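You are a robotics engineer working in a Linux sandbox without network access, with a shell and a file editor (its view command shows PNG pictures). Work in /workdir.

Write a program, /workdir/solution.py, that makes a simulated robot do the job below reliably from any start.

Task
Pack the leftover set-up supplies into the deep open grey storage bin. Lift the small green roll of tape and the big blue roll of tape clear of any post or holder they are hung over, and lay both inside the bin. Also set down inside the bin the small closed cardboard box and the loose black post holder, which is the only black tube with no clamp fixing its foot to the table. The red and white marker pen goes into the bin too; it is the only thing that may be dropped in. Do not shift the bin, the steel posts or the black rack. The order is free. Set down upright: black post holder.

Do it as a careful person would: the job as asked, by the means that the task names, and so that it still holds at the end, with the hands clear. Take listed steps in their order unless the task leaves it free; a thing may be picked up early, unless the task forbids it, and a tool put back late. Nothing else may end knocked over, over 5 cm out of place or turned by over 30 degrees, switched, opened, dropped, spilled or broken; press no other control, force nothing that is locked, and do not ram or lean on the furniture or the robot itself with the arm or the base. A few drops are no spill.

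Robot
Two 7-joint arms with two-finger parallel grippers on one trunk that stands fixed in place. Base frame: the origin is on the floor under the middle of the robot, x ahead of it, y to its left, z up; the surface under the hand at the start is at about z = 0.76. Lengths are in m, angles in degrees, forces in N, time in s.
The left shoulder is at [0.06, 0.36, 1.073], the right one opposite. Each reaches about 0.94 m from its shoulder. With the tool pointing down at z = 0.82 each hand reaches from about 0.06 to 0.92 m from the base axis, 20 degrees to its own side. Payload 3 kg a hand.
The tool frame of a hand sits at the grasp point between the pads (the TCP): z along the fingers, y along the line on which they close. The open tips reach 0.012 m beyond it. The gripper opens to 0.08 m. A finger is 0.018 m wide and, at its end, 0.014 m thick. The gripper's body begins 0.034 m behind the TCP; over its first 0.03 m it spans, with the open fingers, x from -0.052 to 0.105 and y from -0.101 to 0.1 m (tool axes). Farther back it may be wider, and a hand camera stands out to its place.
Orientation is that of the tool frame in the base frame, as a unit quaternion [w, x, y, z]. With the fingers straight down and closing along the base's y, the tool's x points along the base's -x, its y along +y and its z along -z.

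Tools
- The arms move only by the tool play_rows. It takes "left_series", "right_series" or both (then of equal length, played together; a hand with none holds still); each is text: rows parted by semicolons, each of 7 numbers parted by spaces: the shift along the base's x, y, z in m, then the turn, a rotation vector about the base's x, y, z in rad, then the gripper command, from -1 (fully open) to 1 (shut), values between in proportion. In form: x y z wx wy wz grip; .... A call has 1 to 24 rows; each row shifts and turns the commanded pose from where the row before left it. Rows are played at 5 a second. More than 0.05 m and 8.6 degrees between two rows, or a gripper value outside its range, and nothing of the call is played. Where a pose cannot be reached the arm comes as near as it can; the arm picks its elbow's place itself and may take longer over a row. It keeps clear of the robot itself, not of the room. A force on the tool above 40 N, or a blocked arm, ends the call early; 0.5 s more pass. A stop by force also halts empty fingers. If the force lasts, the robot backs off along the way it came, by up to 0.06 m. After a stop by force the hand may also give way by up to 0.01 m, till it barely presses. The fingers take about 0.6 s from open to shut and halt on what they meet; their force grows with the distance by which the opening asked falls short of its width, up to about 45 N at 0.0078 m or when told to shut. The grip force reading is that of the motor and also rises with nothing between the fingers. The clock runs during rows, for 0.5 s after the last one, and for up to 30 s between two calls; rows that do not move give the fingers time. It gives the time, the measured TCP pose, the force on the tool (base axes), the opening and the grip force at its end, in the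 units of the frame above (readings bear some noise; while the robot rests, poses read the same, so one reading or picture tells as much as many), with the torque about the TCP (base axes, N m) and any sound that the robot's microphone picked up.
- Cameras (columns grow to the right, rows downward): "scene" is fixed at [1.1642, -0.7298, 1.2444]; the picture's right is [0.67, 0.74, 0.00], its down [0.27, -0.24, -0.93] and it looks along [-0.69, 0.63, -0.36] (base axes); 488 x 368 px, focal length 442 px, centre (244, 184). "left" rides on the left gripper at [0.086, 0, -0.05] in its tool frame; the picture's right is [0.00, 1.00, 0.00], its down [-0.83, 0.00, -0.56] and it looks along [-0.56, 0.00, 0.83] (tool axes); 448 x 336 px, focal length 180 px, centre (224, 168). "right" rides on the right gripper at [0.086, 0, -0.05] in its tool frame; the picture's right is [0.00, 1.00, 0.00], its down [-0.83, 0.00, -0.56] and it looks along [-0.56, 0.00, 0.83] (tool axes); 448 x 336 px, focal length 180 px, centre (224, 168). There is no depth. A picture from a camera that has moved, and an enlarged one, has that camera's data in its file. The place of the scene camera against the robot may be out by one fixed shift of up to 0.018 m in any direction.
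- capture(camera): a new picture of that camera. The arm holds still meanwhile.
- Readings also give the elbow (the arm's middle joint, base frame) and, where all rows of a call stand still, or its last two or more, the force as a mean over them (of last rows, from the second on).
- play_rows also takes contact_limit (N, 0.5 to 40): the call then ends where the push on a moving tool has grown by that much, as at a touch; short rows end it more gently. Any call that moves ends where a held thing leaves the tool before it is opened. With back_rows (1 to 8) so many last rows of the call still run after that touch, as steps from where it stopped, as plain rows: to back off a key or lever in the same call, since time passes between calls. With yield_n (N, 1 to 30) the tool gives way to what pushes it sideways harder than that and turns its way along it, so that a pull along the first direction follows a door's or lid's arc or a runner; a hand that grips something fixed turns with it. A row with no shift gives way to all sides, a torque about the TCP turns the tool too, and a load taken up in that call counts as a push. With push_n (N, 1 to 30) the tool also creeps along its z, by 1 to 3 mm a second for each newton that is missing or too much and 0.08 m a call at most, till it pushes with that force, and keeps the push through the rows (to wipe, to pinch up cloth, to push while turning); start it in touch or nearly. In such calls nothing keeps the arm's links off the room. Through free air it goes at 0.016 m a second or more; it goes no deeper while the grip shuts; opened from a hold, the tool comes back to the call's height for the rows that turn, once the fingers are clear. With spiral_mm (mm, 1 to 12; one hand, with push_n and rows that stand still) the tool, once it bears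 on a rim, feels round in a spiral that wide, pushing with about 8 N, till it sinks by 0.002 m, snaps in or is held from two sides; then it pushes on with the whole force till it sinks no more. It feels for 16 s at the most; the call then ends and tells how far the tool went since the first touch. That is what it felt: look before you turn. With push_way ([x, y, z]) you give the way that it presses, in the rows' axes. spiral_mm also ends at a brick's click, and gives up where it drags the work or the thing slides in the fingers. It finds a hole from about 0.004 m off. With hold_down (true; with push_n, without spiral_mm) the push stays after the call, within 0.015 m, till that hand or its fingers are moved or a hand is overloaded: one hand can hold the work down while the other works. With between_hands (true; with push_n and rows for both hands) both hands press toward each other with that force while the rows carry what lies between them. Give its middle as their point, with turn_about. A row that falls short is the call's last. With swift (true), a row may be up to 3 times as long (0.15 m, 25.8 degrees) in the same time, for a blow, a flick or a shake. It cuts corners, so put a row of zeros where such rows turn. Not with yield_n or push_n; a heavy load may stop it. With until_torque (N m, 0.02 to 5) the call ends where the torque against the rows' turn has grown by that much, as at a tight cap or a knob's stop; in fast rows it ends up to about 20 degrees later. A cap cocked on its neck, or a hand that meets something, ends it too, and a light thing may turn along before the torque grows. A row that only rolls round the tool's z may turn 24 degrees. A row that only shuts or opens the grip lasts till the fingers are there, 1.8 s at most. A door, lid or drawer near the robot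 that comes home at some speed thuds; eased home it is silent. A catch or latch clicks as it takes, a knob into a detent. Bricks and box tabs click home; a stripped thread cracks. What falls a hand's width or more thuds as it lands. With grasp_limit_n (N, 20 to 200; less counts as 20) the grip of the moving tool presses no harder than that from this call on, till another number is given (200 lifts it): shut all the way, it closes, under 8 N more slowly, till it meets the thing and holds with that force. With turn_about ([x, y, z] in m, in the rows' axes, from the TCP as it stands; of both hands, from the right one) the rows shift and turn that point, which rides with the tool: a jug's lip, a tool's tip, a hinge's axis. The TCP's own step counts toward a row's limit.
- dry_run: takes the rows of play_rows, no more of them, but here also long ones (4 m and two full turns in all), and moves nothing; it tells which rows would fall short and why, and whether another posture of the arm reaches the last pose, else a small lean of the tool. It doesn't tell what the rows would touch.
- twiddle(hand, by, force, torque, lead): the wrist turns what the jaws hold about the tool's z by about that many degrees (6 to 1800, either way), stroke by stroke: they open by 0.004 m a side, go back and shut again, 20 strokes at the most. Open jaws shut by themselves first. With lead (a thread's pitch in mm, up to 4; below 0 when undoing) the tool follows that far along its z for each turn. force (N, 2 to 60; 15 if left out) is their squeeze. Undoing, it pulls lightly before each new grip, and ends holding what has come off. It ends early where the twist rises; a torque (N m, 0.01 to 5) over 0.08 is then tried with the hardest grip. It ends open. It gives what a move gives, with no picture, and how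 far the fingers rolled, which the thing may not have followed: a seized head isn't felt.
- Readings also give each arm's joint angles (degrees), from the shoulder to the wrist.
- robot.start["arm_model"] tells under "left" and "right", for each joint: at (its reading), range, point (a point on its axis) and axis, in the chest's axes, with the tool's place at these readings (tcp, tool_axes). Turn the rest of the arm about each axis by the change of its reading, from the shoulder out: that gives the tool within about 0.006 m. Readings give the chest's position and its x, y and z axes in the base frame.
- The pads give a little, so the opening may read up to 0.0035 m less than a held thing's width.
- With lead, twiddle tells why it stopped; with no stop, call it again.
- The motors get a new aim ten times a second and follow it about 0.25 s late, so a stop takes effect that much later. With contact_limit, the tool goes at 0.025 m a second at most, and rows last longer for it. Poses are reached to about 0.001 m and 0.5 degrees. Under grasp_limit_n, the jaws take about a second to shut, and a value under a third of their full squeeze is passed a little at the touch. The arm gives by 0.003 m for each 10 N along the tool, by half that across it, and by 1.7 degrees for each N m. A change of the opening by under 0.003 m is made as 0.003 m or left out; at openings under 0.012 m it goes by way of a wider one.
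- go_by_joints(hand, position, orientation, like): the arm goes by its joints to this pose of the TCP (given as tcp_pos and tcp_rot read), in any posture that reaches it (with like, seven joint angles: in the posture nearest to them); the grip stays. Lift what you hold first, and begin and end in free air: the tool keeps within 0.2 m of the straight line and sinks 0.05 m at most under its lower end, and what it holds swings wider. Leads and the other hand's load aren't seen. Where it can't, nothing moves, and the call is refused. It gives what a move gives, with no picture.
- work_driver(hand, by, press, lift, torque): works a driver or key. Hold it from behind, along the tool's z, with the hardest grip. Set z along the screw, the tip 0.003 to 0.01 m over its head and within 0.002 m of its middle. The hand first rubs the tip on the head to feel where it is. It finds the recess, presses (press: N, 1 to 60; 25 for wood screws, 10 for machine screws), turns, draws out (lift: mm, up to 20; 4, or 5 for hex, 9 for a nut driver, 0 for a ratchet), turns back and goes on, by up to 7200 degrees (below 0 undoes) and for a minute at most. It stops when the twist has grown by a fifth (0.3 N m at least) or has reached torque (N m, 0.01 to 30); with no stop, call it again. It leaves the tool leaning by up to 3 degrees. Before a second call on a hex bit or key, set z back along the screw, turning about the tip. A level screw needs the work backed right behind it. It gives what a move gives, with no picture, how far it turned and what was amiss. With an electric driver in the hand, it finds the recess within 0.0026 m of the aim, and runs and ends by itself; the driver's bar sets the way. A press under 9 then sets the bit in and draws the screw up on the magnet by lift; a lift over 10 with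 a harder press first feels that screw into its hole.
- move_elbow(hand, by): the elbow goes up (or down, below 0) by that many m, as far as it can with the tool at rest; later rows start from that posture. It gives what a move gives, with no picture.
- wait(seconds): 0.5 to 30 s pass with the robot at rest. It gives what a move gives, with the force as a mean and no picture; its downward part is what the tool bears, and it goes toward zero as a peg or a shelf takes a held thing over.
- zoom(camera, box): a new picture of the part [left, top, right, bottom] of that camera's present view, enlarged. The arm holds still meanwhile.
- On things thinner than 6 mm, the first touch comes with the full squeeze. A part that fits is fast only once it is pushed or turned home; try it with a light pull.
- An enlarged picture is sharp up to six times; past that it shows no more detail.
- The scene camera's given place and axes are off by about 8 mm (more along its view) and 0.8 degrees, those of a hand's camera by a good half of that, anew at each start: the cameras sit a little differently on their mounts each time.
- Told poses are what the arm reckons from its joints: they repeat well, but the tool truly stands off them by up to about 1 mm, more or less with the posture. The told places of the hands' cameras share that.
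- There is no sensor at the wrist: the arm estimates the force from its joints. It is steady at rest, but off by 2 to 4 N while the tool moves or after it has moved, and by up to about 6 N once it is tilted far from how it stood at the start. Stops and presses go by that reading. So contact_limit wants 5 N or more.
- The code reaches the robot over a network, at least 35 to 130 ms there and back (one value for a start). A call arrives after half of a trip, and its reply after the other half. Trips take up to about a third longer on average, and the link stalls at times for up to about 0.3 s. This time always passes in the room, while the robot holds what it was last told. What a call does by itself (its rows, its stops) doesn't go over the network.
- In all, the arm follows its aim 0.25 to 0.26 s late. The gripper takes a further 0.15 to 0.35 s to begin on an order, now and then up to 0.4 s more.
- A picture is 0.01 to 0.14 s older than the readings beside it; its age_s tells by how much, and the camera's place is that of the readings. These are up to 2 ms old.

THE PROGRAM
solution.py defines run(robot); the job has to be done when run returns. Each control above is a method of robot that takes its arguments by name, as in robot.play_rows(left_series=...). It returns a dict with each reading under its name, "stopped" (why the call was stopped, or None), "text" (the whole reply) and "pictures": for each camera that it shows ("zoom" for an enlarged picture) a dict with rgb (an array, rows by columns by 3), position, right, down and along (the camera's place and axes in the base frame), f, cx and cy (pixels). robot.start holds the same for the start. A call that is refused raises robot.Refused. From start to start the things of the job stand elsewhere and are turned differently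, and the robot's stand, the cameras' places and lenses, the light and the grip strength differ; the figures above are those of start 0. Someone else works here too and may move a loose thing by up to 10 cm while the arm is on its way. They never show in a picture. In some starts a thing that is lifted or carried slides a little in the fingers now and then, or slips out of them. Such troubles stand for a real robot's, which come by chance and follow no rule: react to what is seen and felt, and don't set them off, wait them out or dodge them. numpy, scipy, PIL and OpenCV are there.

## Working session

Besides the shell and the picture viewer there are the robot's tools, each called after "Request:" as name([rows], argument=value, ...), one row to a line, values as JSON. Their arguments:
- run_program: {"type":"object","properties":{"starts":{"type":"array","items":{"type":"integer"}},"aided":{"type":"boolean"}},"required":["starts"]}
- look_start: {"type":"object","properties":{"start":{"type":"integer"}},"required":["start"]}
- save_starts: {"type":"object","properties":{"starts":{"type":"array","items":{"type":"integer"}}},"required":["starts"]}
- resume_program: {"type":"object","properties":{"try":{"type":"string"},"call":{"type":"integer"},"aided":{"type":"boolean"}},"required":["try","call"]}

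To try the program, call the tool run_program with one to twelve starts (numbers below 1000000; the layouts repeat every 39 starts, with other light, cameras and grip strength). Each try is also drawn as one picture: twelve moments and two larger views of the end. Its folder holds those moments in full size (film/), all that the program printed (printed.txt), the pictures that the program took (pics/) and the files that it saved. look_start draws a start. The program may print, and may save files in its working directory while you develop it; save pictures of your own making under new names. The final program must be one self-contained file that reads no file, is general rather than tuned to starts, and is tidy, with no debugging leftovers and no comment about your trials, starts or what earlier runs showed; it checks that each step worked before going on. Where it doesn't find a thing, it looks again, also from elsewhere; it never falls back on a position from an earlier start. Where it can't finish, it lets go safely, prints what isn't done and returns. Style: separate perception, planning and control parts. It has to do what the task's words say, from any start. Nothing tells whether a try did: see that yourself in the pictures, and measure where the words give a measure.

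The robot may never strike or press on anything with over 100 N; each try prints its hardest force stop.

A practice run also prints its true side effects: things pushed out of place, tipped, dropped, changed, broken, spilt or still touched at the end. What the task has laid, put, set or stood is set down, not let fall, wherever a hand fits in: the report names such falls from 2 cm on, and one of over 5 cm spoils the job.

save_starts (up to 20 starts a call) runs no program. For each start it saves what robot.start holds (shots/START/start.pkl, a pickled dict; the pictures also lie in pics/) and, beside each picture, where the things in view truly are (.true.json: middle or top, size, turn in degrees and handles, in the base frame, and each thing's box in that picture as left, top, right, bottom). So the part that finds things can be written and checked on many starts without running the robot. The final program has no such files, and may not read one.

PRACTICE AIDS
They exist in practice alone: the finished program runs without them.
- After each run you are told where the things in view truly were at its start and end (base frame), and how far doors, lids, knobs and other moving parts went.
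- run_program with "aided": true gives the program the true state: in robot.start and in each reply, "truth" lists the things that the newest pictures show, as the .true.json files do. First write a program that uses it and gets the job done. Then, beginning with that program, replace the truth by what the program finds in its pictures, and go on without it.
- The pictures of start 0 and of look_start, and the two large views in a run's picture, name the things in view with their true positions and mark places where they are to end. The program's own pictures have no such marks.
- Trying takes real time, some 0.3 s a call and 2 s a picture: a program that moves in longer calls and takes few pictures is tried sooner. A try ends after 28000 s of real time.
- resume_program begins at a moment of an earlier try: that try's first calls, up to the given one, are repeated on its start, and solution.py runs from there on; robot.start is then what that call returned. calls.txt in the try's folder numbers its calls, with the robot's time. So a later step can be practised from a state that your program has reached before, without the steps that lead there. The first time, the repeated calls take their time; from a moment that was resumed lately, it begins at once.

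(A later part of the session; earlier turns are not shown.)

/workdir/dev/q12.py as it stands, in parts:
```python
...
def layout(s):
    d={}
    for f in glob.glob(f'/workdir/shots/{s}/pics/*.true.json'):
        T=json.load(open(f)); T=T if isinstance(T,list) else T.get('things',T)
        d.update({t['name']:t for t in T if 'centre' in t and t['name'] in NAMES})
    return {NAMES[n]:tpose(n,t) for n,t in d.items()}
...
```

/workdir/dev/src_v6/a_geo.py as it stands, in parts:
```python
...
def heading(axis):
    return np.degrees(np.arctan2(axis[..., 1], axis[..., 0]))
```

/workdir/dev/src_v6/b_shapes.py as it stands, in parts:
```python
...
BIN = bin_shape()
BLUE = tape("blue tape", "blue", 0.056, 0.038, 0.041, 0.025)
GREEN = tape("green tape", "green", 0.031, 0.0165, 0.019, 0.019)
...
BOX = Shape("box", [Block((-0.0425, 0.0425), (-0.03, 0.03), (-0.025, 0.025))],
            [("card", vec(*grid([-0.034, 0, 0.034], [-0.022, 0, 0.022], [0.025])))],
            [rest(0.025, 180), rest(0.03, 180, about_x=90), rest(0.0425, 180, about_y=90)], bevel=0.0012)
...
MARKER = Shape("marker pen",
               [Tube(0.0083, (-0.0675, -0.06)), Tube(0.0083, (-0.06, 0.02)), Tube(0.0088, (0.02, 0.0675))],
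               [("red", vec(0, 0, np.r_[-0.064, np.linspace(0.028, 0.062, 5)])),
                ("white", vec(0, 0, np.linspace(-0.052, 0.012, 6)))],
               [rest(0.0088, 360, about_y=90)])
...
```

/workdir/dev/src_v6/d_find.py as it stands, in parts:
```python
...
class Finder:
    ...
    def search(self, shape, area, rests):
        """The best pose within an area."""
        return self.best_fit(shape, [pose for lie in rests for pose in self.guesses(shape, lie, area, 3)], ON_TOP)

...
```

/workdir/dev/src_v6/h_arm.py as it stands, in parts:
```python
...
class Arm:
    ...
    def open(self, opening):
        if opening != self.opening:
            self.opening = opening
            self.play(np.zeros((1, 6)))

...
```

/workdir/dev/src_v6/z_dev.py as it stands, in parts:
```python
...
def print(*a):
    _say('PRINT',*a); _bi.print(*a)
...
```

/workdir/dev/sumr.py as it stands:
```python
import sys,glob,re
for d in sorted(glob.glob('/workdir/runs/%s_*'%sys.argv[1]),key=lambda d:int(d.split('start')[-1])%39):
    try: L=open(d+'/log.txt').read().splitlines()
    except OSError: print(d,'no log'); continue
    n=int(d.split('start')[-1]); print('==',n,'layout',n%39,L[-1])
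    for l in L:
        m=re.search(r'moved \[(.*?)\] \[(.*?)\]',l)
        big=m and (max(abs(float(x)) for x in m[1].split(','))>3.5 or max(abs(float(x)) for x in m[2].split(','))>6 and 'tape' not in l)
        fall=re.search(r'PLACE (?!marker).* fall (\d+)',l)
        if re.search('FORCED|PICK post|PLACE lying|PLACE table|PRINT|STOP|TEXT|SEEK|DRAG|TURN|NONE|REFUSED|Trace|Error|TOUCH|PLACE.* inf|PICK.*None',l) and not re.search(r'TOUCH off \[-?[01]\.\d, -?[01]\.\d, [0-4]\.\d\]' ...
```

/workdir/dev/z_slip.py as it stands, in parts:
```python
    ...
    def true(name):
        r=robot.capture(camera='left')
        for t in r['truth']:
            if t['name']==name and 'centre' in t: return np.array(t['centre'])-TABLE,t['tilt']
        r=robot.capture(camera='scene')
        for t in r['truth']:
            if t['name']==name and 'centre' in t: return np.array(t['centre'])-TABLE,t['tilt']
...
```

View /workdir/start0/pics/000_scene.png

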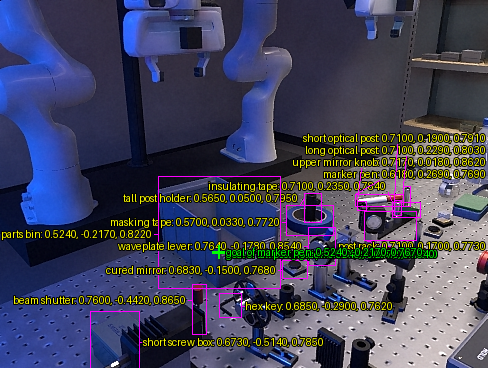

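```bash
cd /workdir/dev; cat > l1.py <<'E'
from q12 import *
for s in range(39):
    P=layout(s)
    if BLUE not in P: print(s,'?'); continue
    b=P[BLUE][:3,3]
    f=lambda sh:'%5.2f %5.2f'%tuple((P[sh][:3,3]-b)[:2]) if sh in P else '     -     '
    print('%2d blue %.2f %5.2f | bin'%(s,b[0],b[1]),f(BIN),'%4.0f'%heading(P[BIN][:3,0]) if BIN in P else '','| green',f(GREEN),'| box',f(BOX),'| pen',f(MARKER))
E
python l1.py; python - <<'E'
import json,glob
d={}
for f in glob.glob('/workdir/shots/0/pics/*.true.json'):
    T=json.load(open(f)); T=T if isinstance(T,list) else T.get('things',T)
    for t in T: d[t['name']]=t
for n,t in d.items(): print(n,t.get('centre') or t.get('top'),t.get('size'))
E
```

```text
 0 blue 0.57  0.03 | bin -0.05 -0.25   83 | green  0.14  0.20 | box  0.10 -0.55 | pen  0.05  0.24
 1 blue 0.52  0.08 | bin -0.04 -0.25 -162 | green  0.14  0.20 | box -0.09 -0.55 | pen  0.02  0.27
 2 blue 0.67  0.13 | bin -0.05 -0.21   28 | green  0.14  0.20 | box  0.06 -0.48 | pen -0.11  0.16
 3 blue 0.57  0.03 | bin -0.06 -0.29   75 | green  0.14  0.20 | box -0.08 -0.44 | pen  0.05  0.37
 4 blue 0.72  0.08 | bin -0.07 -0.25  -10 | green  0.14  0.20 | box -0.01 -0.45 | pen  0.12  0.34
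 5 blue 0.62  0.13 | bin -0.01 -0.28 -175 | green  0.14  0.20 | box -0.05 -0.53 | pen -0.05  0.18
 6 blue 0.62  0.13 | bin -0.06 -0.22  -88 | green  0.14  0.20 | box -0.10 -0.55 | pen  0.04  0.13
 7 blue 0.57  0.18 | bin -0.06 -0.23 -112 | green  0.14  0.20 | box -0.03 -0.54 | pen -0.13  0.40
 8 blue 0.57  0.13 | bin -0.07 -0.29  -77 | green  0.14  0.20 | box  0.04 -0.59 | pen -0.14  0.28
 9 blue 0.62  0.13 | bin -0.10 -0.20   -7 | green  0.14  0.20 | box  0.02 -0.55 | pen -0.08  0.25
10 blue 0.62  0.18 | bin -0.04 -0.29   17 | green  0.14  0.20 | box  0.01 -0.49 | pen -0.04  0.31
11 blue 0.67  0.08 | bin -0.07 -0.21  109 | green  0.14  0.20 | box -0.08 -0.43 | pen -0.10  0.34
12 blue 0.67  0.13 | bin -0.02 -0.26 -173 | green  0.14  0.20 | box  0.08 -0.58 | pen -0.03  0.32
13 blue 0.67  0.13 | bin -0.06 -0.26 -153 | green  0.14  0.20 | box -0.13 -0.53 | pen -0.02  0.33
14 blue 0.72  0.03 | bin -0.05 -0.19   79 | green  0.14  0.20 | box -0.11 -0.43 | pen  0.04  0.21
15 blue 0.57  0.03 | bin -0.10 -0.20  175 | green  0.14  0.20 | box -0.09 -0.58 | pen -0.09  0.35
16 blue 0.67  0.23 | bin -0.08 -0.27  103 | green  0.14  0.20 | box -0.15 -0.44 | pen -0.08  0.16
17 blue 0.62  0.13 | bin -0.07 -0.32  152 | green  0.14  0.20 | box  0.03 -0.52 | pen  0.03  0.38
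18 blue 0.67  0.08 | bin -0.08 -0.22  106 | green  0.14  0.20 | box -0.14 -0.55 | pen -0.15  0.26
19 blue 0.62  0.03 | bin -0.07 -0.15   90 | green  0.14  0.20 | box  0.02 -0.50 | pen -0.10  0.15
20 blue 0.57  0.23 | bin -0.07 -0.23   89 | green  0.14  0.20 | box -0.00 -0.58 | pen -0.11  0.10
21 blue 0.57  0.03 | bin -0.08 -0.27  -89 | green  0.14  0.20 | box -0.05 -0.47 | pen -0.03  0.23
22 blue 0.72  0.13 | bin -0.08 -0.32  177 | green  0.14  0.20 | box -0.08 -0.54 | pen  0.02  0.22
23 blue 0.67  0.08 | bin -0.08 -0.22   89 | green  0.14  0.20 | box -0.12 -0.41 | pen -0.14  0.31
24 blue 0.72  0.08 | bin -0.06 -0.23 -137 | green  0.14  0.20 | box  0.09 -0.52 | pen -0.00  0.30
25 blue 0.52  0.23 | bin -0.06 -0.24  125 | green  0.14  0.20 | box  0.10 -0.47 | pen  0.05  0.23
26 blue 0.67  0.13 | bin -0.07 -0.24 -174 | green  0.14  0.20 | box -0.12 -0.47 | pen -0.11  0.34
27 blue 0.57  0.03 | bin -0.07 -0.21   -7 | green  0.14  0.20 | box -0.13 -0.53 | pen  0.02  0.33
28 blue 0.67  0.23 | bin -0.08 -0.28 -168 | green  0.14  0.20 | box  0.03 -0.51 | pen -0.06  0.18
29 blue 0.72  0.18 | bin -0.05 -0.16  -84 | green  0.14  0.20 | box -0.12 -0.41 | pen  0.04  0.36
30 blue 0.62  0.13 | bin -0.03 -0.30  -15 | green  0.14  0.20 | box  0.00 -0.54 | pen -0.03  0.22
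31 blue 0.67  0.03 | bin -0.10 -0.27 -167 | green  0.14  0.20 | box  0.08 -0.59 | pen  0.07  0.36
32 blue 0.62  0.08 | bin -0.07 -0.20 -106 | green  0.14  0.20 | box  0.06 -0.44 | pen -0.08  0.15
33 blue 0.57  0.23 | bin -0.06 -0.26   31 | green  0.14  0.20 | box -0.11 -0.56 | pen -0.09  0.26
34 blue 0.67  0.08 | bin -0.07 -0.26 -166 | green  0.14  0.20 | box -0.09 -0.47 | pen -0.12  0.16
35 blue 0.62  0.13 | bin -0.07 -0.22  109 | green  0.14  0.20 | box -0.11 -0.42 | pen  0.05  0.16
36 blue 0.52  0.13 | bin -0.05 -0.18  -91 | green  0.14  0.20 | box  0.04 -0.41 | pen  0.06  0.38
37 blue 0.62  0.13 | bin -0.01 -0.30    9 | green  0.14  0.20 | box -0.04 -0.55 | pen -0.14  0.40
38 blue 0.52  0.18 | bin -0.06 -0.20 -120 | green  0.14  0.20 | box  0.05 -0.53 | pen  0.02  0.18
masking tape [0.57, 0.033, 0.772] [0.112, 0.112, 0.025]
parts bin [0.524, -0.217, 0.822] [0.15, 0.235, 0.125]
short screw box [0.673, -0.514, 0.785] [0.085, 0.06, 0.05]
insulating tape [0.71, 0.235, 0.784] [0.062, 0.062, 0.019]
tall post holder [0.565, 0.05, 0.795] [0.032, 0.043, 0.07]
marker pen [0.618, 0.269, 0.769] [0.135, 0.02, 0.018]
upper mirror knob [0.717, 0.018, 0.862] None
long optical post [0.71, 0.229, 0.803] [0.013, 0.013, 0.075]
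waveplate lever [0.764, -0.178, 0.854] None
short optical post [0.71, 0.19, 0.791] [0.013, 0.013, 0.05]
lower mirror knob [0.741, 0.042, 0.828] None
hex key [0.685, -0.29, 0.762] [0.095, 0.036, 0.005]
cured mirror [0.683, -0.15, 0.768] [0.035, 0.035, 0.017]
post rack [0.71, 0.17, 0.773] [0.17, 0.04, 0.026]
beam shutter [0.76, -0.442, 0.865] None
```

```bash
cd /workdir/dev; for n in 188 192 210; do echo == $n; grep -v "   search" ../runs/028_start$n/log.txt | cut -c1-190 | head -24; done
```

```text
== 188
[ 48  90s  35c]    confirm bin [13, 14, 15] 1.40 err [0.3, 0.6, 0.5] yaw 0.1 tilt 0/0
[ 60 110s  36c]    confirm green tape [16, 17, 18] 1.14 err [-0.3, 0.7, -0.8]  tilt 22/21
[ 60 110s  38c] PICK green tape left 10.5  [0.76, 0.289, 0.032] [75.0, 37.0, -5.0]
[ 66 126s  39c]    confirm green tape [19] 1.12 err [-0.4, 1.3, -0.8]  tilt 21/21
[ 68 128s  39c]    confirm green tape [20] 0.95 err [-0.3, 1.2, -0.3]  tilt 21/21
[ 70 131s  39c]    shut 0.0594 41.2
[ 76 141s  40c]    in_hand green tape 21 1.21/1.22 moved [-0.8, 0.9, 0.6] [1.0, -4.0, -2.0] gap 0.0594 err [-0.4, 1.5, -2.0]  tilt 18/21
[ 76 141s  40c] PLACE green tape 7.6 tool [-0.012, 0.032, 0.051] [-11.0, 12.0, 23.0] rest [-0.01, 0.036, 0.013] fall 27
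[ 83 150s  41c]    in_hand green tape 22 1.31/1.30 moved [2.4, -0.2, -0.4] [0.0, 1.0, 1.0] gap 0.0594 err [0.6, 0.3, -0.2]  tilt 23/23
[ 84 155s  41c] FORCED DROP green tape down at [0.591, -0.116, 0.075] bin [-0.011, 0.036]
[ 87 159s  41c]    TOUCH off [-0.5, -0.3, 79.5] F [-1.2, 0.4, -0.8] gap 0.0
[ 88 161s  41c] PRINT green tape: it has slipped out of the fingers
[100 177s  56c]    SEEK green tape [23, 24, 25] 1.20 [0.598, -0.117, 0.014] err [-0.3, 1.7, 0.6]  tilt 1/0
[100 177s  56c]    confirm bin [23, 24, 25] 1.39 err [0.2, 1.2, -0.5] yaw 0.3 tilt 0/0
[108 202s  58c]    confirm post holder [26, 27, 28] 1.15 err [0.4, 0.4, 0.0] yaw -10.0 tilt 0/0
[108 202s  59c] PICK post holder left 1.1  [0.617, 0.1, 0.051] [-100.0, 12.0, 0.0]
[114 215s  60c]    confirm post holder [29] 1.08 err [-4.2, 6.6, 0.0] yaw 79.0 tilt 0/0
[116 218s  60c]    confirm post holder [30] 1.15 err [0.4, 0.1, 0.0] yaw -7.5 tilt 0/0
[118 221s  60c]    shut 0.0386 40.9
[123 228s  61c]    in_hand post holder 31 1.22/1.21 moved [-1.0, 1.1, 0.3] [1.0, 1.0, -2.0] gap 0.0391 err [0.1, 0.0, -1.0] yaw -8.4 tilt 1/0
[123 228s  61c] PLACE post holder 1.0 tool [-0.045, -0.061, 0.055] [2.0, 11.0, -0.0] rest [-0.045, -0.068, 0.039] fall 0
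[127 234s  62c]    in_hand post holder 32 1.24/1.24 moved [-0.5, 0.5, 0.3] [0.0, 0.0, -0.0] gap 0.0391 err [-0.2, -0.1, -0.3] yaw -8.6 tilt 0/1
[129 242s  62c] STOP play_rows stopped in row 14 (left hand): the force on the tool changed by as much as was asked; the commanded pose now l [1.0, -0.5, -0.8]
[129 242s  62c]    TOUCH off [0.4, -0.8, 2.6] F [1.0, -0.5, -0.8] gap 0.0391
== 192
[ 53  93s  35c]    confirm bin [13, 14, 15] 1.41 err [-2.2, -0.0, 0.5] yaw 0.3 tilt 0/0
[ 66 115s  36c]    confirm green tape [16, 17, 18] 1.11 err [0.0, -1.0, -0.4]  tilt 21/21
[ 66 115s  40c] PICK green tape left 9.7  [0.66, 0.337, 0.033] [89.0, 37.0, 0.0]
[ 72 132s  40c]    confirm green tape [19] 1.17 err [0.2, -1.4, -1.1]  tilt 19/21
[ 74 134s  40c]    confirm green tape [20] 0.99 err [0.0, -1.1, 0.0]  tilt 21/21
[ 76 137s  40c]    shut 0.0613 43.4
[ 82 146s  41c]    in_hand green tape 21 1.24/1.22 moved [-0.1, 0.1, -0.8] [-0.0, 0.0, -0.0] gap 0.0608 err [-0.5, -0.9, 0.5]  tilt 21/21
[ 82 146s  41c] PLACE green tape 7.6 tool [-0.011, 0.031, 0.051] [-13.0, 12.0, 22.0] rest [-0.009, 0.034, 0.013] fall 28
[ 85 152s  41c] FORCED DROP green tape travel at [0.549, 0.081, 0.221] bin [-0.125, 0.08]
[ 86 153s  41c] TEXT , 0.0, 1.0]] heard: thud [31.2, -33.2, -3.7, 107.3, -1.8, 105.9, 27.6]
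[ 88 156s  41c] PRINT green tape: forced: the held thing left the tool
[ 98 168s  57c]    SEEK green tape [22, 23, 24] 1.35 [0.59, 0.132, 0.025] err [0.4, -1.0, 0.0]  tilt 33/147
[111 203s  57c]    confirm green tape [25, 26, 27] 1.34 err [0.1, -0.3, -1.7]  tilt 33/147
[111 203s  61c] PICK green tape left 13.6  [0.596, 0.133, 0.032] [-146.0, 5.0, -16.0]
[120 225s  61c]    confirm green tape [28] 1.28 err [1.3, -0.7, 1.0]  tilt 35/147
[122 227s  61c]    confirm green tape [29] 1.29 err [0.4, -0.8, 1.6]  tilt 34/147
[124 230s  61c]    shut 0.0608 43.0
[129 239s  61c] TEXT , 0.0, 1.0]] heard: thud [31.4, -33.4, -3.7, 107.4, -2.2, 105.8, 27.4]
[129 239s  61c] PRINT green tape: it has slipped out of the fingers
[131 241s  61c] STOP go_by_joints stopped (left hand): the held thing left the tool; the commanded pose is now the measured one [1.5, 0.3, -1.6]
[131 241s  61c] PRINT green tape: stopped (left hand): the held thing left the tool; the commanded pose is now the measured one
[144 261s  66c]    SEEK green tape [30, 31, 32] 1.04 [0.666, 0.132, 0.01] err [0.4, -0.2, 0.5]  tilt 0/0
[153 276s  67c]    confirm green tape [33, 34, 35] 0.89 err [0.2, -0.5, 0.5]  tilt 0/0
[153 276s  83c]    SEEK green tape [33, 34, 35] 0.80 [0.666, 0.132, 0.01] err [0.2, -0.4, 0.5]  tilt 0/0
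== 210
[ 50  87s  35c]    confirm bin [13, 14, 15] 1.36 err [-1.5, 1.7, 0.5] yaw 0.7 tilt 0/0
[ 62 106s  36c]    confirm green tape [16, 17, 18] 1.18 err [-0.5, -1.3, -1.0]  tilt 21/21
[ 62 106s  41c] PICK green tape left 19.7 cramped [0.71, 0.237, 0.032] [89.0, 37.0, 0.0]
[ 62 106s  41c] TURN green tape None inf True
[ 69 126s  41c]    confirm green tape [19] 1.21 err [0.3, -0.8, -1.3]  tilt 20/21
[ 71 128s  41c]    confirm green tape [20] 0.98 err [0.2, -1.0, -0.3]  tilt 21/21
[ 73 132s  41c]    shut 0.0612 32.4
[ 79 141s  42c]    in_hand green tape 21 1.24/1.26 moved [-1.2, -0.5, 0.4] [0.0, -2.0, 1.0] gap 0.0608 err [-0.1, -0.6, -1.0]  tilt 19/21
[ 79 141s  43c] PLACE green tape 7.0 tool [0.011, 0.03, 0.051] [-167.0, 11.0, -21.0] rest [0.009, 0.033, 0.013] fall 27
[ 81 144s  43c] FORCED DROP green tape travel at [0.681, 0.186, 0.219] bin [-0.184, -0.366]
[ 82 145s  43c] TEXT .0001, 1.0]] heard: thud [31.4, -33.3, -3.7, 107.3, -2.3, 105.9, 27.5]
[ 84 148s  43c] PRINT green tape: forced: the held thing left the tool
[ 93 160s  48c]    SEEK green tape [22, 23, 24] 1.37 [0.691, 0.052, 0.01] err [0.6, 0.5, -4.5]  tilt 0/171
[101 176s  49c]    confirm green tape [25, 26, 27] 1.28 err [0.6, 0.7, -4.5]  tilt 0/171
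[101 176s  57c] PICK green tape right 18.7 cramped [0.691, 0.052, 0.02] [112.0, 16.0, 0.0]
[101 176s  57c] TURN green tape None inf True
[110 201s  57c]    confirm green tape [28] 1.05 err [-0.0, 1.2, -4.5]  tilt 0/171
[111 203s  57c] STOP play_rows stopped in row 7 (right hand): the force on the tool changed by as much as was asked; the commanded pose now l [0.5, 0.1, 1.3]
[111 203s  57c]    TOUCH off [0.3, 0.5, 11.8] F [0.5, 0.1, 1.3] gap 0.0799
[112 203s  57c]    confirm green tape [29] 1.29 err [0.2, 1.0, -4.5]  tilt 0/171
[112 203s  57c] PRINT green tape: the hand met something on its way down
[122 220s  58c]    confirm green tape [30, 31, 32] 1.23 err [-1.1, 1.3, -4.5]  tilt 0/171
[122 220s  67c] PICK green tape left 18.6 cramped [0.689, 0.052, 0.02] [-165.0, 16.0, 0.0]
[122 220s  67c] TURN green tape None inf True
```

```bash
cd /workdir/dev; cat > sl.py <<'E'
import glob,re,sys
n=0; car={}
for d in sorted(glob.glob('/workdir/runs/0[12]*_start*')+glob.glob('/workdir/runs/0[3-9]*_start*')):
    try: L=[l for l in open(d+'/log.txt').read().splitlines() if '   search' not in l]
    except OSError: continue
    if d.split('/')[-1][:3]<sys.argv[1]: continue
    n+=1; thing=None; ph=''; done=True
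    for l in L:
        m=re.search(r'PICK (\w+)',l)
        if m: thing=m[1]
        if '   shut' in l: ph='lift'; done=False; car[thing]=car.get(thing,0)+1
        if 'PLACE' in l: ph='travel'
        if 'in_hand' in l and ph=='travel': ph='down'
        if 'FORCED' in l: done=True
        if not done and re.search('slipped|left the tool',l): print(d.split('/')[-1],thing,ph); done=True
print(n,car)
E
python sl.py 017 | awk '{print}' | sort -k2,3 | column -c 200
```

```text
bash: column: command not found
```

```bash
cd /workdir/dev; python sl.py 017 | sort -k2,3 | tr '\n' ';'
```

```text
017_start102 blue lift;017_start86 blue lift;017_start86 blue lift;017_start86 blue lift;017_start93 blue lift;025_start166 blue lift;027_start177 blue lift;027_start182 blue lift;027_start184 blue lift;028_start190 blue lift;028_start207 blue lift;028_start207 blue lift;027_start184 blue travel;025_start158 box lift;025_start162 box lift;025_start166 box lift;025_start168 box lift;025_start168 box lift;027_start184 box lift;025_start159 green lift;028_start192 green lift;017_start82 green travel;027_start184 green travel;025_start170 marker lift;025_start166 marker travel;027_start185 marker travel;027_start186 marker travel;017_start102 post down;017_start79 post down;027_start178 post down;017_start93 post lift;017_start93 post lift;017_start93 post lift;024_start126 post lift;028_start192 post travel;028_start196 post travel;66 {'green': 52, 'post': 117, 'blue': 61, 'box': 52, 'marker': 58};
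```

```bash
cd /workdir/dev; for r in 017_start102 017_start79 027_start178 028_start192 028_start196; do echo == $r; grep -v "   search" ../runs/$r/log.txt | grep -A7 "PLACE post" | cut -c1-200 | head -9; done; echo; grep -h "in_hand post" ../runs/02[57]_*/log.txt | python -c "
import sys,re
for l in sys.stdin:
    m=re.search(r'moved \[(.*?)\] \[(.*?)\]',l)
    if m and (max(abs(float(x)) for x in m[1].split(','))>2.5 or max(abs(float(x)) for x in m[2].split(','))>4): print(l[:150].strip())"
```

```text
== 017_start102
[124 225s  51c] PLACE post holder 1.2 tool [-0.045, -0.063, 0.065] [2.0, 12.0, 0.0] rest [-0.044, -0.07, 0.039] fall 0
[128 231s  52c]    in_hand post holder 32 1.08/1.08 moved [-0.9, 0.3, 0.6] [0.0, 0.0, 0.0] gap 0.0389 err [-1.9, -2.5, -1.9] yaw -10.0 tilt 1/1
[130 238s  52c] STOP play_rows stopped in row 8 (left hand): the held thing left the tool; the commanded pose is now the measured one [0.0, -0.4, 0.2]
[130 238s  52c]    TOUCH off [0.0, -1.7, 29.0] F [0.0, -0.4, 0.2] gap 0.0
[131 240s  52c] PRINT post holder: it has slipped out of the fingers
[143 256s  70c]    SEEK post holder [33, 34, 35] 1.06 [0.642, -0.069, 0.038] err [-8.0, 3.7, -0.7] yaw -155.3 tilt 2/0
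[150 283s  72c]    confirm blue tape [36, 37, 38] 1.48 err [0.2, -1.1, 0.5]  tilt 0/0
[150 283s  84c] PICK blue tape left 3.3  [0.687, 0.115, 0.024] [-135.0, 14.0, 0.0]
== 017_start79
[132 222s  52c] PLACE post holder 1.0 tool [0.045, -0.063, 0.066] [178.0, 11.0, -0.0] rest [0.045, -0.07, 0.039] fall -0
[137 228s  53c]    in_hand post holder 32 1.07/1.08 moved [-1.2, 0.0, 1.2] [-0.0, 1.0, 1.0] gap 0.0388 err [1.6, 0.7, -2.0] yaw -9.5 tilt 0/1
[138 231s  53c] STOP play_rows stopped in row 9 (right hand): the held thing left the tool; the commanded pose is now the measured one [-0.1, -0.3, 0.5]
[138 231s  53c] TEXT , 0.0, 1.0]] heard: thud stopped in row 9 (right hand): the held thing left the  [31.1, 0.0, 1.5, 141.8, 4.1, 49.1, 14.2]
[138 231s  53c]    TOUCH off [-0.2, 0.6, 95.2] F [-0.1, -0.3, 0.5] gap 0.0293
[139 233s  53c] PRINT post holder: it has slipped out of the fingers
[150 246s  71c]    SEEK post holder [33, 34, 35] 1.24 [0.414, -0.115, 0.039] err [-7.4, 1.7, -0.0] yaw -80.1 tilt 1/0
[159 276s  72c]    confirm blue tape [36, 37, 38] 1.48 err [-0.2, 0.0, 0.5]  tilt 0/0
== 027_start178
[129 233s  49c] PLACE post holder 1.5 tool [-0.045, -0.061, 0.054] [2.0, 12.0, -0.0] rest [-0.044, -0.068, 0.039] fall -0
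[134 239s  50c]    in_hand post holder 32 1.24/1.24 moved [-2.0, -0.2, -0.5] [-0.0, -0.0, -1.0] gap 0.0392 err [-2.2, 0.1, 0.5] yaw -9.4 tilt 1/1
[135 243s  50c] STOP play_rows stopped in row 12 (left hand): the held thing left the tool; the commanded pose is now the measured one [-1.0, -0.8, -0.2]
[135 243s  50c]    TOUCH off [-0.2, 0.0, 80.3] F [-1.0, -0.8, -0.2] gap 0.0288
[136 245s  50c] PRINT post holder: it has slipped out of the fingers
[152 267s  90c]    SEEK post holder [33, 34, 35] 1.10 [0.637, -0.126, 0.018] err [-0.2, 0.7, -0.7] yaw -180.0 tilt 87/93
[160 306s  94c]    confirm post holder [36, 37, 38] 1.07 err [-0.2, 0.7, -1.1] yaw 179.9 tilt 89/93
[160 306s  94c]    confirm bin [36, 37, 38] 1.40 err [-0.2, -0.2, 0.5] yaw -0.4 tilt 0/0
== 028_start192
[247 545s 192c] PLACE post holder 1.2 tool [0.045, -0.061, 0.056] [178.0, 11.0, 0.0] rest [0.044, -0.068, 0.039] fall 0
[249 549s 192c] STOP go_by_joints stopped (right hand): the held thing left the tool; the commanded pose is now the measured one [0.7, 0.3, 2.7]
[249 549s 192c] TEXT , 0.0, 1.0]] heard: thud stopped (right hand): the held thing left the tool; the [26.7, -8.4, 14.2, 139.3, -7.4, 56.9, -42.0]
[249 549s 192c] PRINT post holder: stopped (right hand): the held thing left the tool; the commanded pose is now the measured one
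[259 564s 229c]    SEEK post holder [59, 60, 61] 0.93 [0.389, -0.036, 0.018] err [-0.1, -0.4, 2.8] yaw -94.4 tilt 88/92
[267 603s 232c]    confirm post holder [62, 63, 64] 1.00 err [-0.3, -0.2, 0.5] yaw -95.5 tilt 88/92
[267 603s 233c]    confirm bin [62, 63, 64] 1.37 err [-2.1, 0.1, -0.5] yaw 0.1 tilt 0/0
[267 603s 233c] PICK post holder None inf cramped
== 028_start196
[163 280s  60c] PLACE post holder 1.2 tool [0.046, -0.06, 0.055] [178.0, 11.0, -0.0] rest [0.045, -0.066, 0.039] fall 0
[166 285s  60c] STOP play_rows stopped in row 2 (right hand): the held thing left the tool; the commanded pose is now the measured one [0.9, 2.4, 1.2]
[166 285s  60c] TEXT , 0.0, 1.0]] heard: thud stopped in row 2 (right hand): the held thing left the  [26.1, -4.0, 6.1, 140.8, 4.2, 54.2, 13.5]
[166 285s  60c] PRINT post holder: stopped in row 2 (right hand): the held thing left the tool; the commanded pose is now the measured one
[177 299s 100c]    SEEK post holder [37, 38, 39] 1.03 [0.496, -0.107, 0.018] err [0.8, -0.5, 0.7] yaw -95.1 tilt 88/92
[186 340s 104c]    confirm post holder [40, 41, 42] 1.04 err [0.2, -0.7, 1.1] yaw -95.0 tilt 88/92
[186 340s 104c]    confirm bin [40, 41, 42] 1.37 err [0.8, -0.5, 0.5] yaw -0.3 tilt 0/0
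[186 340s 104c]    confirm green tape [40, 41, 42] 1.33 err [0.7, -0.1, 0.8]  tilt 2/0

[192 348s  83c]    in_hand post holder 44 1.14/1.14 moved [-2.7, -0.5, 0.4] [-0.0, -0.0, 1.0] gap 0.0392 err [-0.9, -0.5, -1.8] yaw -15.6 tilt 1/2
[114 215s  49c]    in_hand post holder 31 0.90/0.87 moved [8.1, 0.3, 12.2] [-1.0, -8.0, 3.0] gap 0.038 err [1.7, 5.4, 11.5] yaw -5.5 tilt 8/0
[118 220s  50c]    in_hand post holder 32 1.23/1.22 moved [-9.2, -0.0, 9.6] [1.0, 8.0, 2.0] gap 0.038 err [0.2, -2.0, -0.9] yaw -7.0 tilt 8/7
```

```bash
cd /workdir/dev; ls ../runs/028_start188; python sumr.py 028 | awk '/^==/{p=($2==188||$2==190||$2==192||$2==210)} p' | cut -c1-150 | awk '{k=$0; sub(/^ *\[[^]]*\]/,"",k); k=substr(k,1,28); if(k!=last && k!=last2 && k!=last3)print; last3=last2; last2=last; last=k}' | head -90
```

```text
calls.txt
film
film.png
log.pkl
log.txt
pics
printed.txt
solution.py
== 210 layout 15 [624 1218s 253c] end
   [ 62 106s  41c] TURN green tape None inf True
   [ 81 144s  43c] FORCED DROP green tape travel at [0.681, 0.186, 0.219] bin [-0.184, -0.366]
   [ 82 145s  43c] TEXT .0001, 1.0]] heard: thud [31.4, -33.3, -3.7, 107.3, -2.3, 105.9, 27.5]
   [ 84 148s  43c] PRINT green tape: forced: the held thing left the tool
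   [ 93 160s  48c]    SEEK green tape [22, 23, 24] 1.37 [0.691, 0.052, 0.01] err [0.6, 0.5, -4.5]  tilt 0/171
   [101 176s  57c] TURN green tape None inf True
   [111 203s  57c] STOP play_rows stopped in row 7 (right hand): the force on the tool changed by as much as was asked; the commanded pose now l [0.5,
   [111 203s  57c]    TOUCH off [0.3, 0.5, 11.8] F [0.5, 0.1, 1.3] gap 0.0799
   [112 203s  57c] PRINT green tape: the hand met something on its way down
   [122 220s  67c] TURN green tape None inf True
   [130 243s  67c] STOP play_rows stopped in row 10 (left hand): the force on the tool changed by as much as was asked; the commanded pose now l [0.6,
   [130 243s  67c]    TOUCH off [-0.6, 0.7, 63.9] F [0.6, 1.1, 0.3] gap 0.0799
   [131 243s  67c] PRINT green tape: the hand met something on its way down
   [141 257s  77c] TURN green tape None inf True
   [150 283s  78c] PRINT green tape: it is no longer where it was
   [221 442s 116c] PICK post holder left 1.1  [0.565, 0.048, 0.051] [-104.0, 12.0, 0.0]
   [246 488s 120c] STOP play_rows stopped in row 14 (left hand): the force on the tool changed by as much as was asked; the commanded pose now l [0.1,
   [283 551s 130c] FORCED DROP blue tape travel at [0.556, -0.01, 0.216] bin [-0.073, -0.161]
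   [286 555s 130c] PRINT blue tape: forced: the held thing left the tool
   [296 568s 134c]    SEEK blue tape [70, 71, 72] 1.47 [0.538, 0.129, 0.012] err [-31.9, 96.2, 0.5]  tilt 0/0
   [386 726s 152c] FORCED DROP box down at [0.455, -0.106, 0.156] bin [0.02, -0.062]
   [387 728s 152c] TEXT , 0.0, 1.0]] heard: thud [30.9, 2.0, -3.3, 138.7, 22.1, 42.1, 14.9]
   [389 732s 152c]    TOUCH off [0.1, -0.9, 111.5] F [0.6, 0.6, 0.7] gap 0.0
   [390 734s 152c] PRINT box: it has slipped out of the fingers
   [401 747s 163c]    SEEK box [90, 91, 92] 1.23 [0.457, -0.096, 0.03] err [-20.5, 450.2, 5.5] yaw 85.1 tilt 2/0
   [431 812s 167c] FORCED DROP marker pen travel at [0.472, 0.188, 0.224] bin [0.029, -0.355]
   [432 813s 167c] TEXT , 0.0, 1.0]] heard: thud [31.4, -33.3, -3.7, 107.3, -2.3, 106.0, 27.7]
   [434 816s 167c] PRINT marker pen: forced: the held thing left the tool
   [447 834s 170c]    SEEK marker pen [99, 100, 101] 1.17 [0.463, 0.16, 0.009] err [-14.1, -223.7, -0.2] yaw -52.9 tilt 0/0
   [492 912s 184c] TURN green tape None inf True
   [503 942s 184c] STOP play_rows stopped in row 6 (left hand): the force on the tool changed by as much as was asked; the commanded pose now li [-0.8
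   [503 942s 184c]    TOUCH off [0.1, -0.1, 17.7] F [-0.8, 1.2, 0.1] gap 0.0799
   [504 942s 184c] PRINT green tape: the hand met something on its way down
   [514 956s 195c] TURN green tape None inf True
   [523 984s 195c] PRINT green tape: it is no longer where it was
   [539 1022s 204c] STOP play_rows stopped in row 7 (right hand): the force on the tool changed by as much as was asked; the commanded pose now l [2.5
   [540 1022s 204c] PRINT green tape: the hand met something on its way down
   [555 1057s 211c] PRINT green tape: it is no longer where it was
   [618 1210s 253c] STOP play_rows stopped in row 20 (left hand): the force on the tool changed by as much as was asked; the commanded pose now l [0.2
   [618 1210s 253c]    TOUCH off [0.7, 0.0, 18.3] F [0.2, 2.2, 0.9] gap 0.0799
   [619 1210s 253c] PRINT green tape: the hand met something on its way down
   [624 1218s 253c] PRINT Not done: green tape
== 188 layout 32 [388 700s 128c] end
   [ 84 155s  41c] FORCED DROP green tape down at [0.591, -0.116, 0.075] bin [-0.011, 0.036]
   [ 87 159s  41c]    TOUCH off [-0.5, -0.3, 79.5] F [-1.2, 0.4, -0.8] gap 0.0
   [ 88 161s  41c] PRINT green tape: it has slipped out of the fingers
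   [100 177s  56c]    SEEK green tape [23, 24, 25] 1.20 [0.598, -0.117, 0.014] err [-0.3, 1.7, 0.6]  tilt 1/0
   [108 202s  59c] PICK post holder left 1.1  [0.617, 0.1, 0.051] [-100.0, 12.0, 0.0]
   [129 242s  62c] STOP play_rows stopped in row 14 (left hand): the force on the tool changed by as much as was asked; the commanded pose now l [1.0,
   [157 297s  73c] PRINT blue tape: it is no longer where it was
   [169 314s  77c]    SEEK blue tape [40, 41, 42] 1.47 [0.708, 0.081, 0.012] err [0.2, 1.7, 0.5]  tilt 0/0
   [191 358s  86c]    in_hand blue tape 48 1.34/1.34 moved [-2.5, -1.8, 4.9] [3.0, -10.0, 3.0] gap 0.019 err [-0.1, 0.6, 0.1]  tilt 11/11
   [197 369s  87c] FORCED DROP blue tape down at [0.599, -0.119, 0.098] bin [-0.009, 0.045]
   [200 374s  87c]    TOUCH off [-0.5, -1.5, 104.8] F [1.6, 0.2, -0.9] gap 0.0
   [201 376s  87c] PRINT blue tape: it has slipped out of the fingers
   [212 391s 100c]    SEEK blue tape [50, 51, 52] 1.42 [0.599, -0.119, 0.017] err [0.5, 1.3, 1.4]  tilt 2/0
   [240 449s 104c] FORCED DROP box travel at [0.613, -0.27, 0.21] bin [0.132, 0.099]
   [243 455s 104c] PRINT box: forced: the held thing left the tool
   [253 468s 107c]    SEEK box [59, 60, 61] 1.25 [0.675, -0.271, 0.03] err [-0.7, 0.1, 0.0] yaw 0.6 tilt 90/90
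   [327 598s 117c] FORCED DROP marker pen rise at [0.54, 0.234, 0.138] bin [-0.334, -0.109]
   [328 599s 117c] TEXT , 0.0, 1.0]] heard: thud [31.3, 53.1, 31.4, 66.3, -26.4, 66.8, -40.3]
   [330 602s 117c] PRINT marker pen: forced: the held thing left the tool
   [345 624s 120c]    SEEK marker pen [77, 78, 79] 1.15 [0.541, 0.234, 0.009] err [-1.2, -0.0, -0.2] yaw -0.8 tilt 0/0
   [388 700s 128c] PRINT Everything is in the bin.
== 190 layout 34 [651 1137s 163c] end
   [ 81 155s  40c] FORCED DROP green tape down at [0.597, -0.212, 0.097] bin [0.01, 0.034]
   [ 84 160s  40c]    TOUCH off [0.6, -1.1, 98.8] F [0.1, -0.3, -0.5] gap 0.0
   [ 85 162s  40c] PRINT green tape: it has slipped out of the fingers
   [101 184s  55c]    SEEK green tape [23, 24, 25] 0.94 [0.601, -0.218, 0.013] err [-0.6, 0.5, 0.4]  tilt 1/0
   [109 212s  59c] PICK post holder left 1.1  [0.667, 0.099, 0.051] [-101.0, 12.0, 0.0]
   [134 259s  62c] STOP play_rows stopped in row 14 (left hand): the force on the tool changed by as much as was asked; the commanded pose now l [-1.2
   [172 325s  73c]    TOUCH off [0.0, 0.3, -45.7] F [-0.7, 1.2, -0.8] gap 0.0
   [172 325s  73c] PRINT blue tape: stopped in row 7 (right hand): the held thing left the tool; the commanded pose is now the measured one
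   [185 347s  77c]    SEEK blue tape [41, 42, 43] 1.46 [0.666, 0.081, 0.012] err [-0.1, 0.3, 0.5]  tilt 0/0
   [202 387s  85c] FORCED DROP blue tape travel at [0.647, -0.05, 0.216] bin [-0.079, -0.11]
   [205 390s  85c] PRINT blue tape: forced: the held thing left the tool
   [216 407s  98c]    SEEK blue tape [47, 48, 49] 1.47 [0.644, 0.185, 0.011] err [-0.4, 1.0, -0.8]  tilt 1/180
   [293 553s 115c] FORCED DROP box travel at [0.575, -0.351, 0.211] bin [0.065, 0.163]
   [294 554s 115c] TEXT .0001, 1.0]] heard: thud [31.3, 11.3, -32.3, 116.5, 12.3, 66.4, 11.1]
   [296 558s 115c] PRINT box: forced: the held thing left the tool
   [307 573s 125c]    SEEK box [66, 67, 68] 0.91 [0.575, -0.343, 0.025] err [0.2, 0.0, 0.0] yaw 0.0 tilt 0/0
   [307 573s 125c] PICK box None inf cramped
   [307 573s 126c] DRAG box right 13.8 [0.575, -0.343, 0.066] [-90.0, 10.0, 0.0] [0.097, -0.026, 0.0]
   [314 596s 126c] PRINT box: it is no longer where it was
   [415 754s 137c] DRAG box right 12.3 [0.575, -0.343, 0.066] [-90.0, 10.0, 0.0] [-0.0, -0.1, 0.0]
   [456 824s 141c] FORCED DROP marker pen travel at [0.562, 0.11, 0.223] bin [-0.036, -0.288]
   [457 825s 141c] TEXT , 0.0, 1.0]] heard: thud [10.3, 32.6, 38.3, 92.5, -21.6, 62.3, -55.1]
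   [459 828s 141c] PRINT marker pen: forced: the held thing left the tool
   [470 845s 144c]    SEEK marker pen [100, 101, 102] 1.15 [0.569, 0.078, 0.009] err [-1.1, -0.7, -0.2] yaw -0.4 tilt 0/0
```

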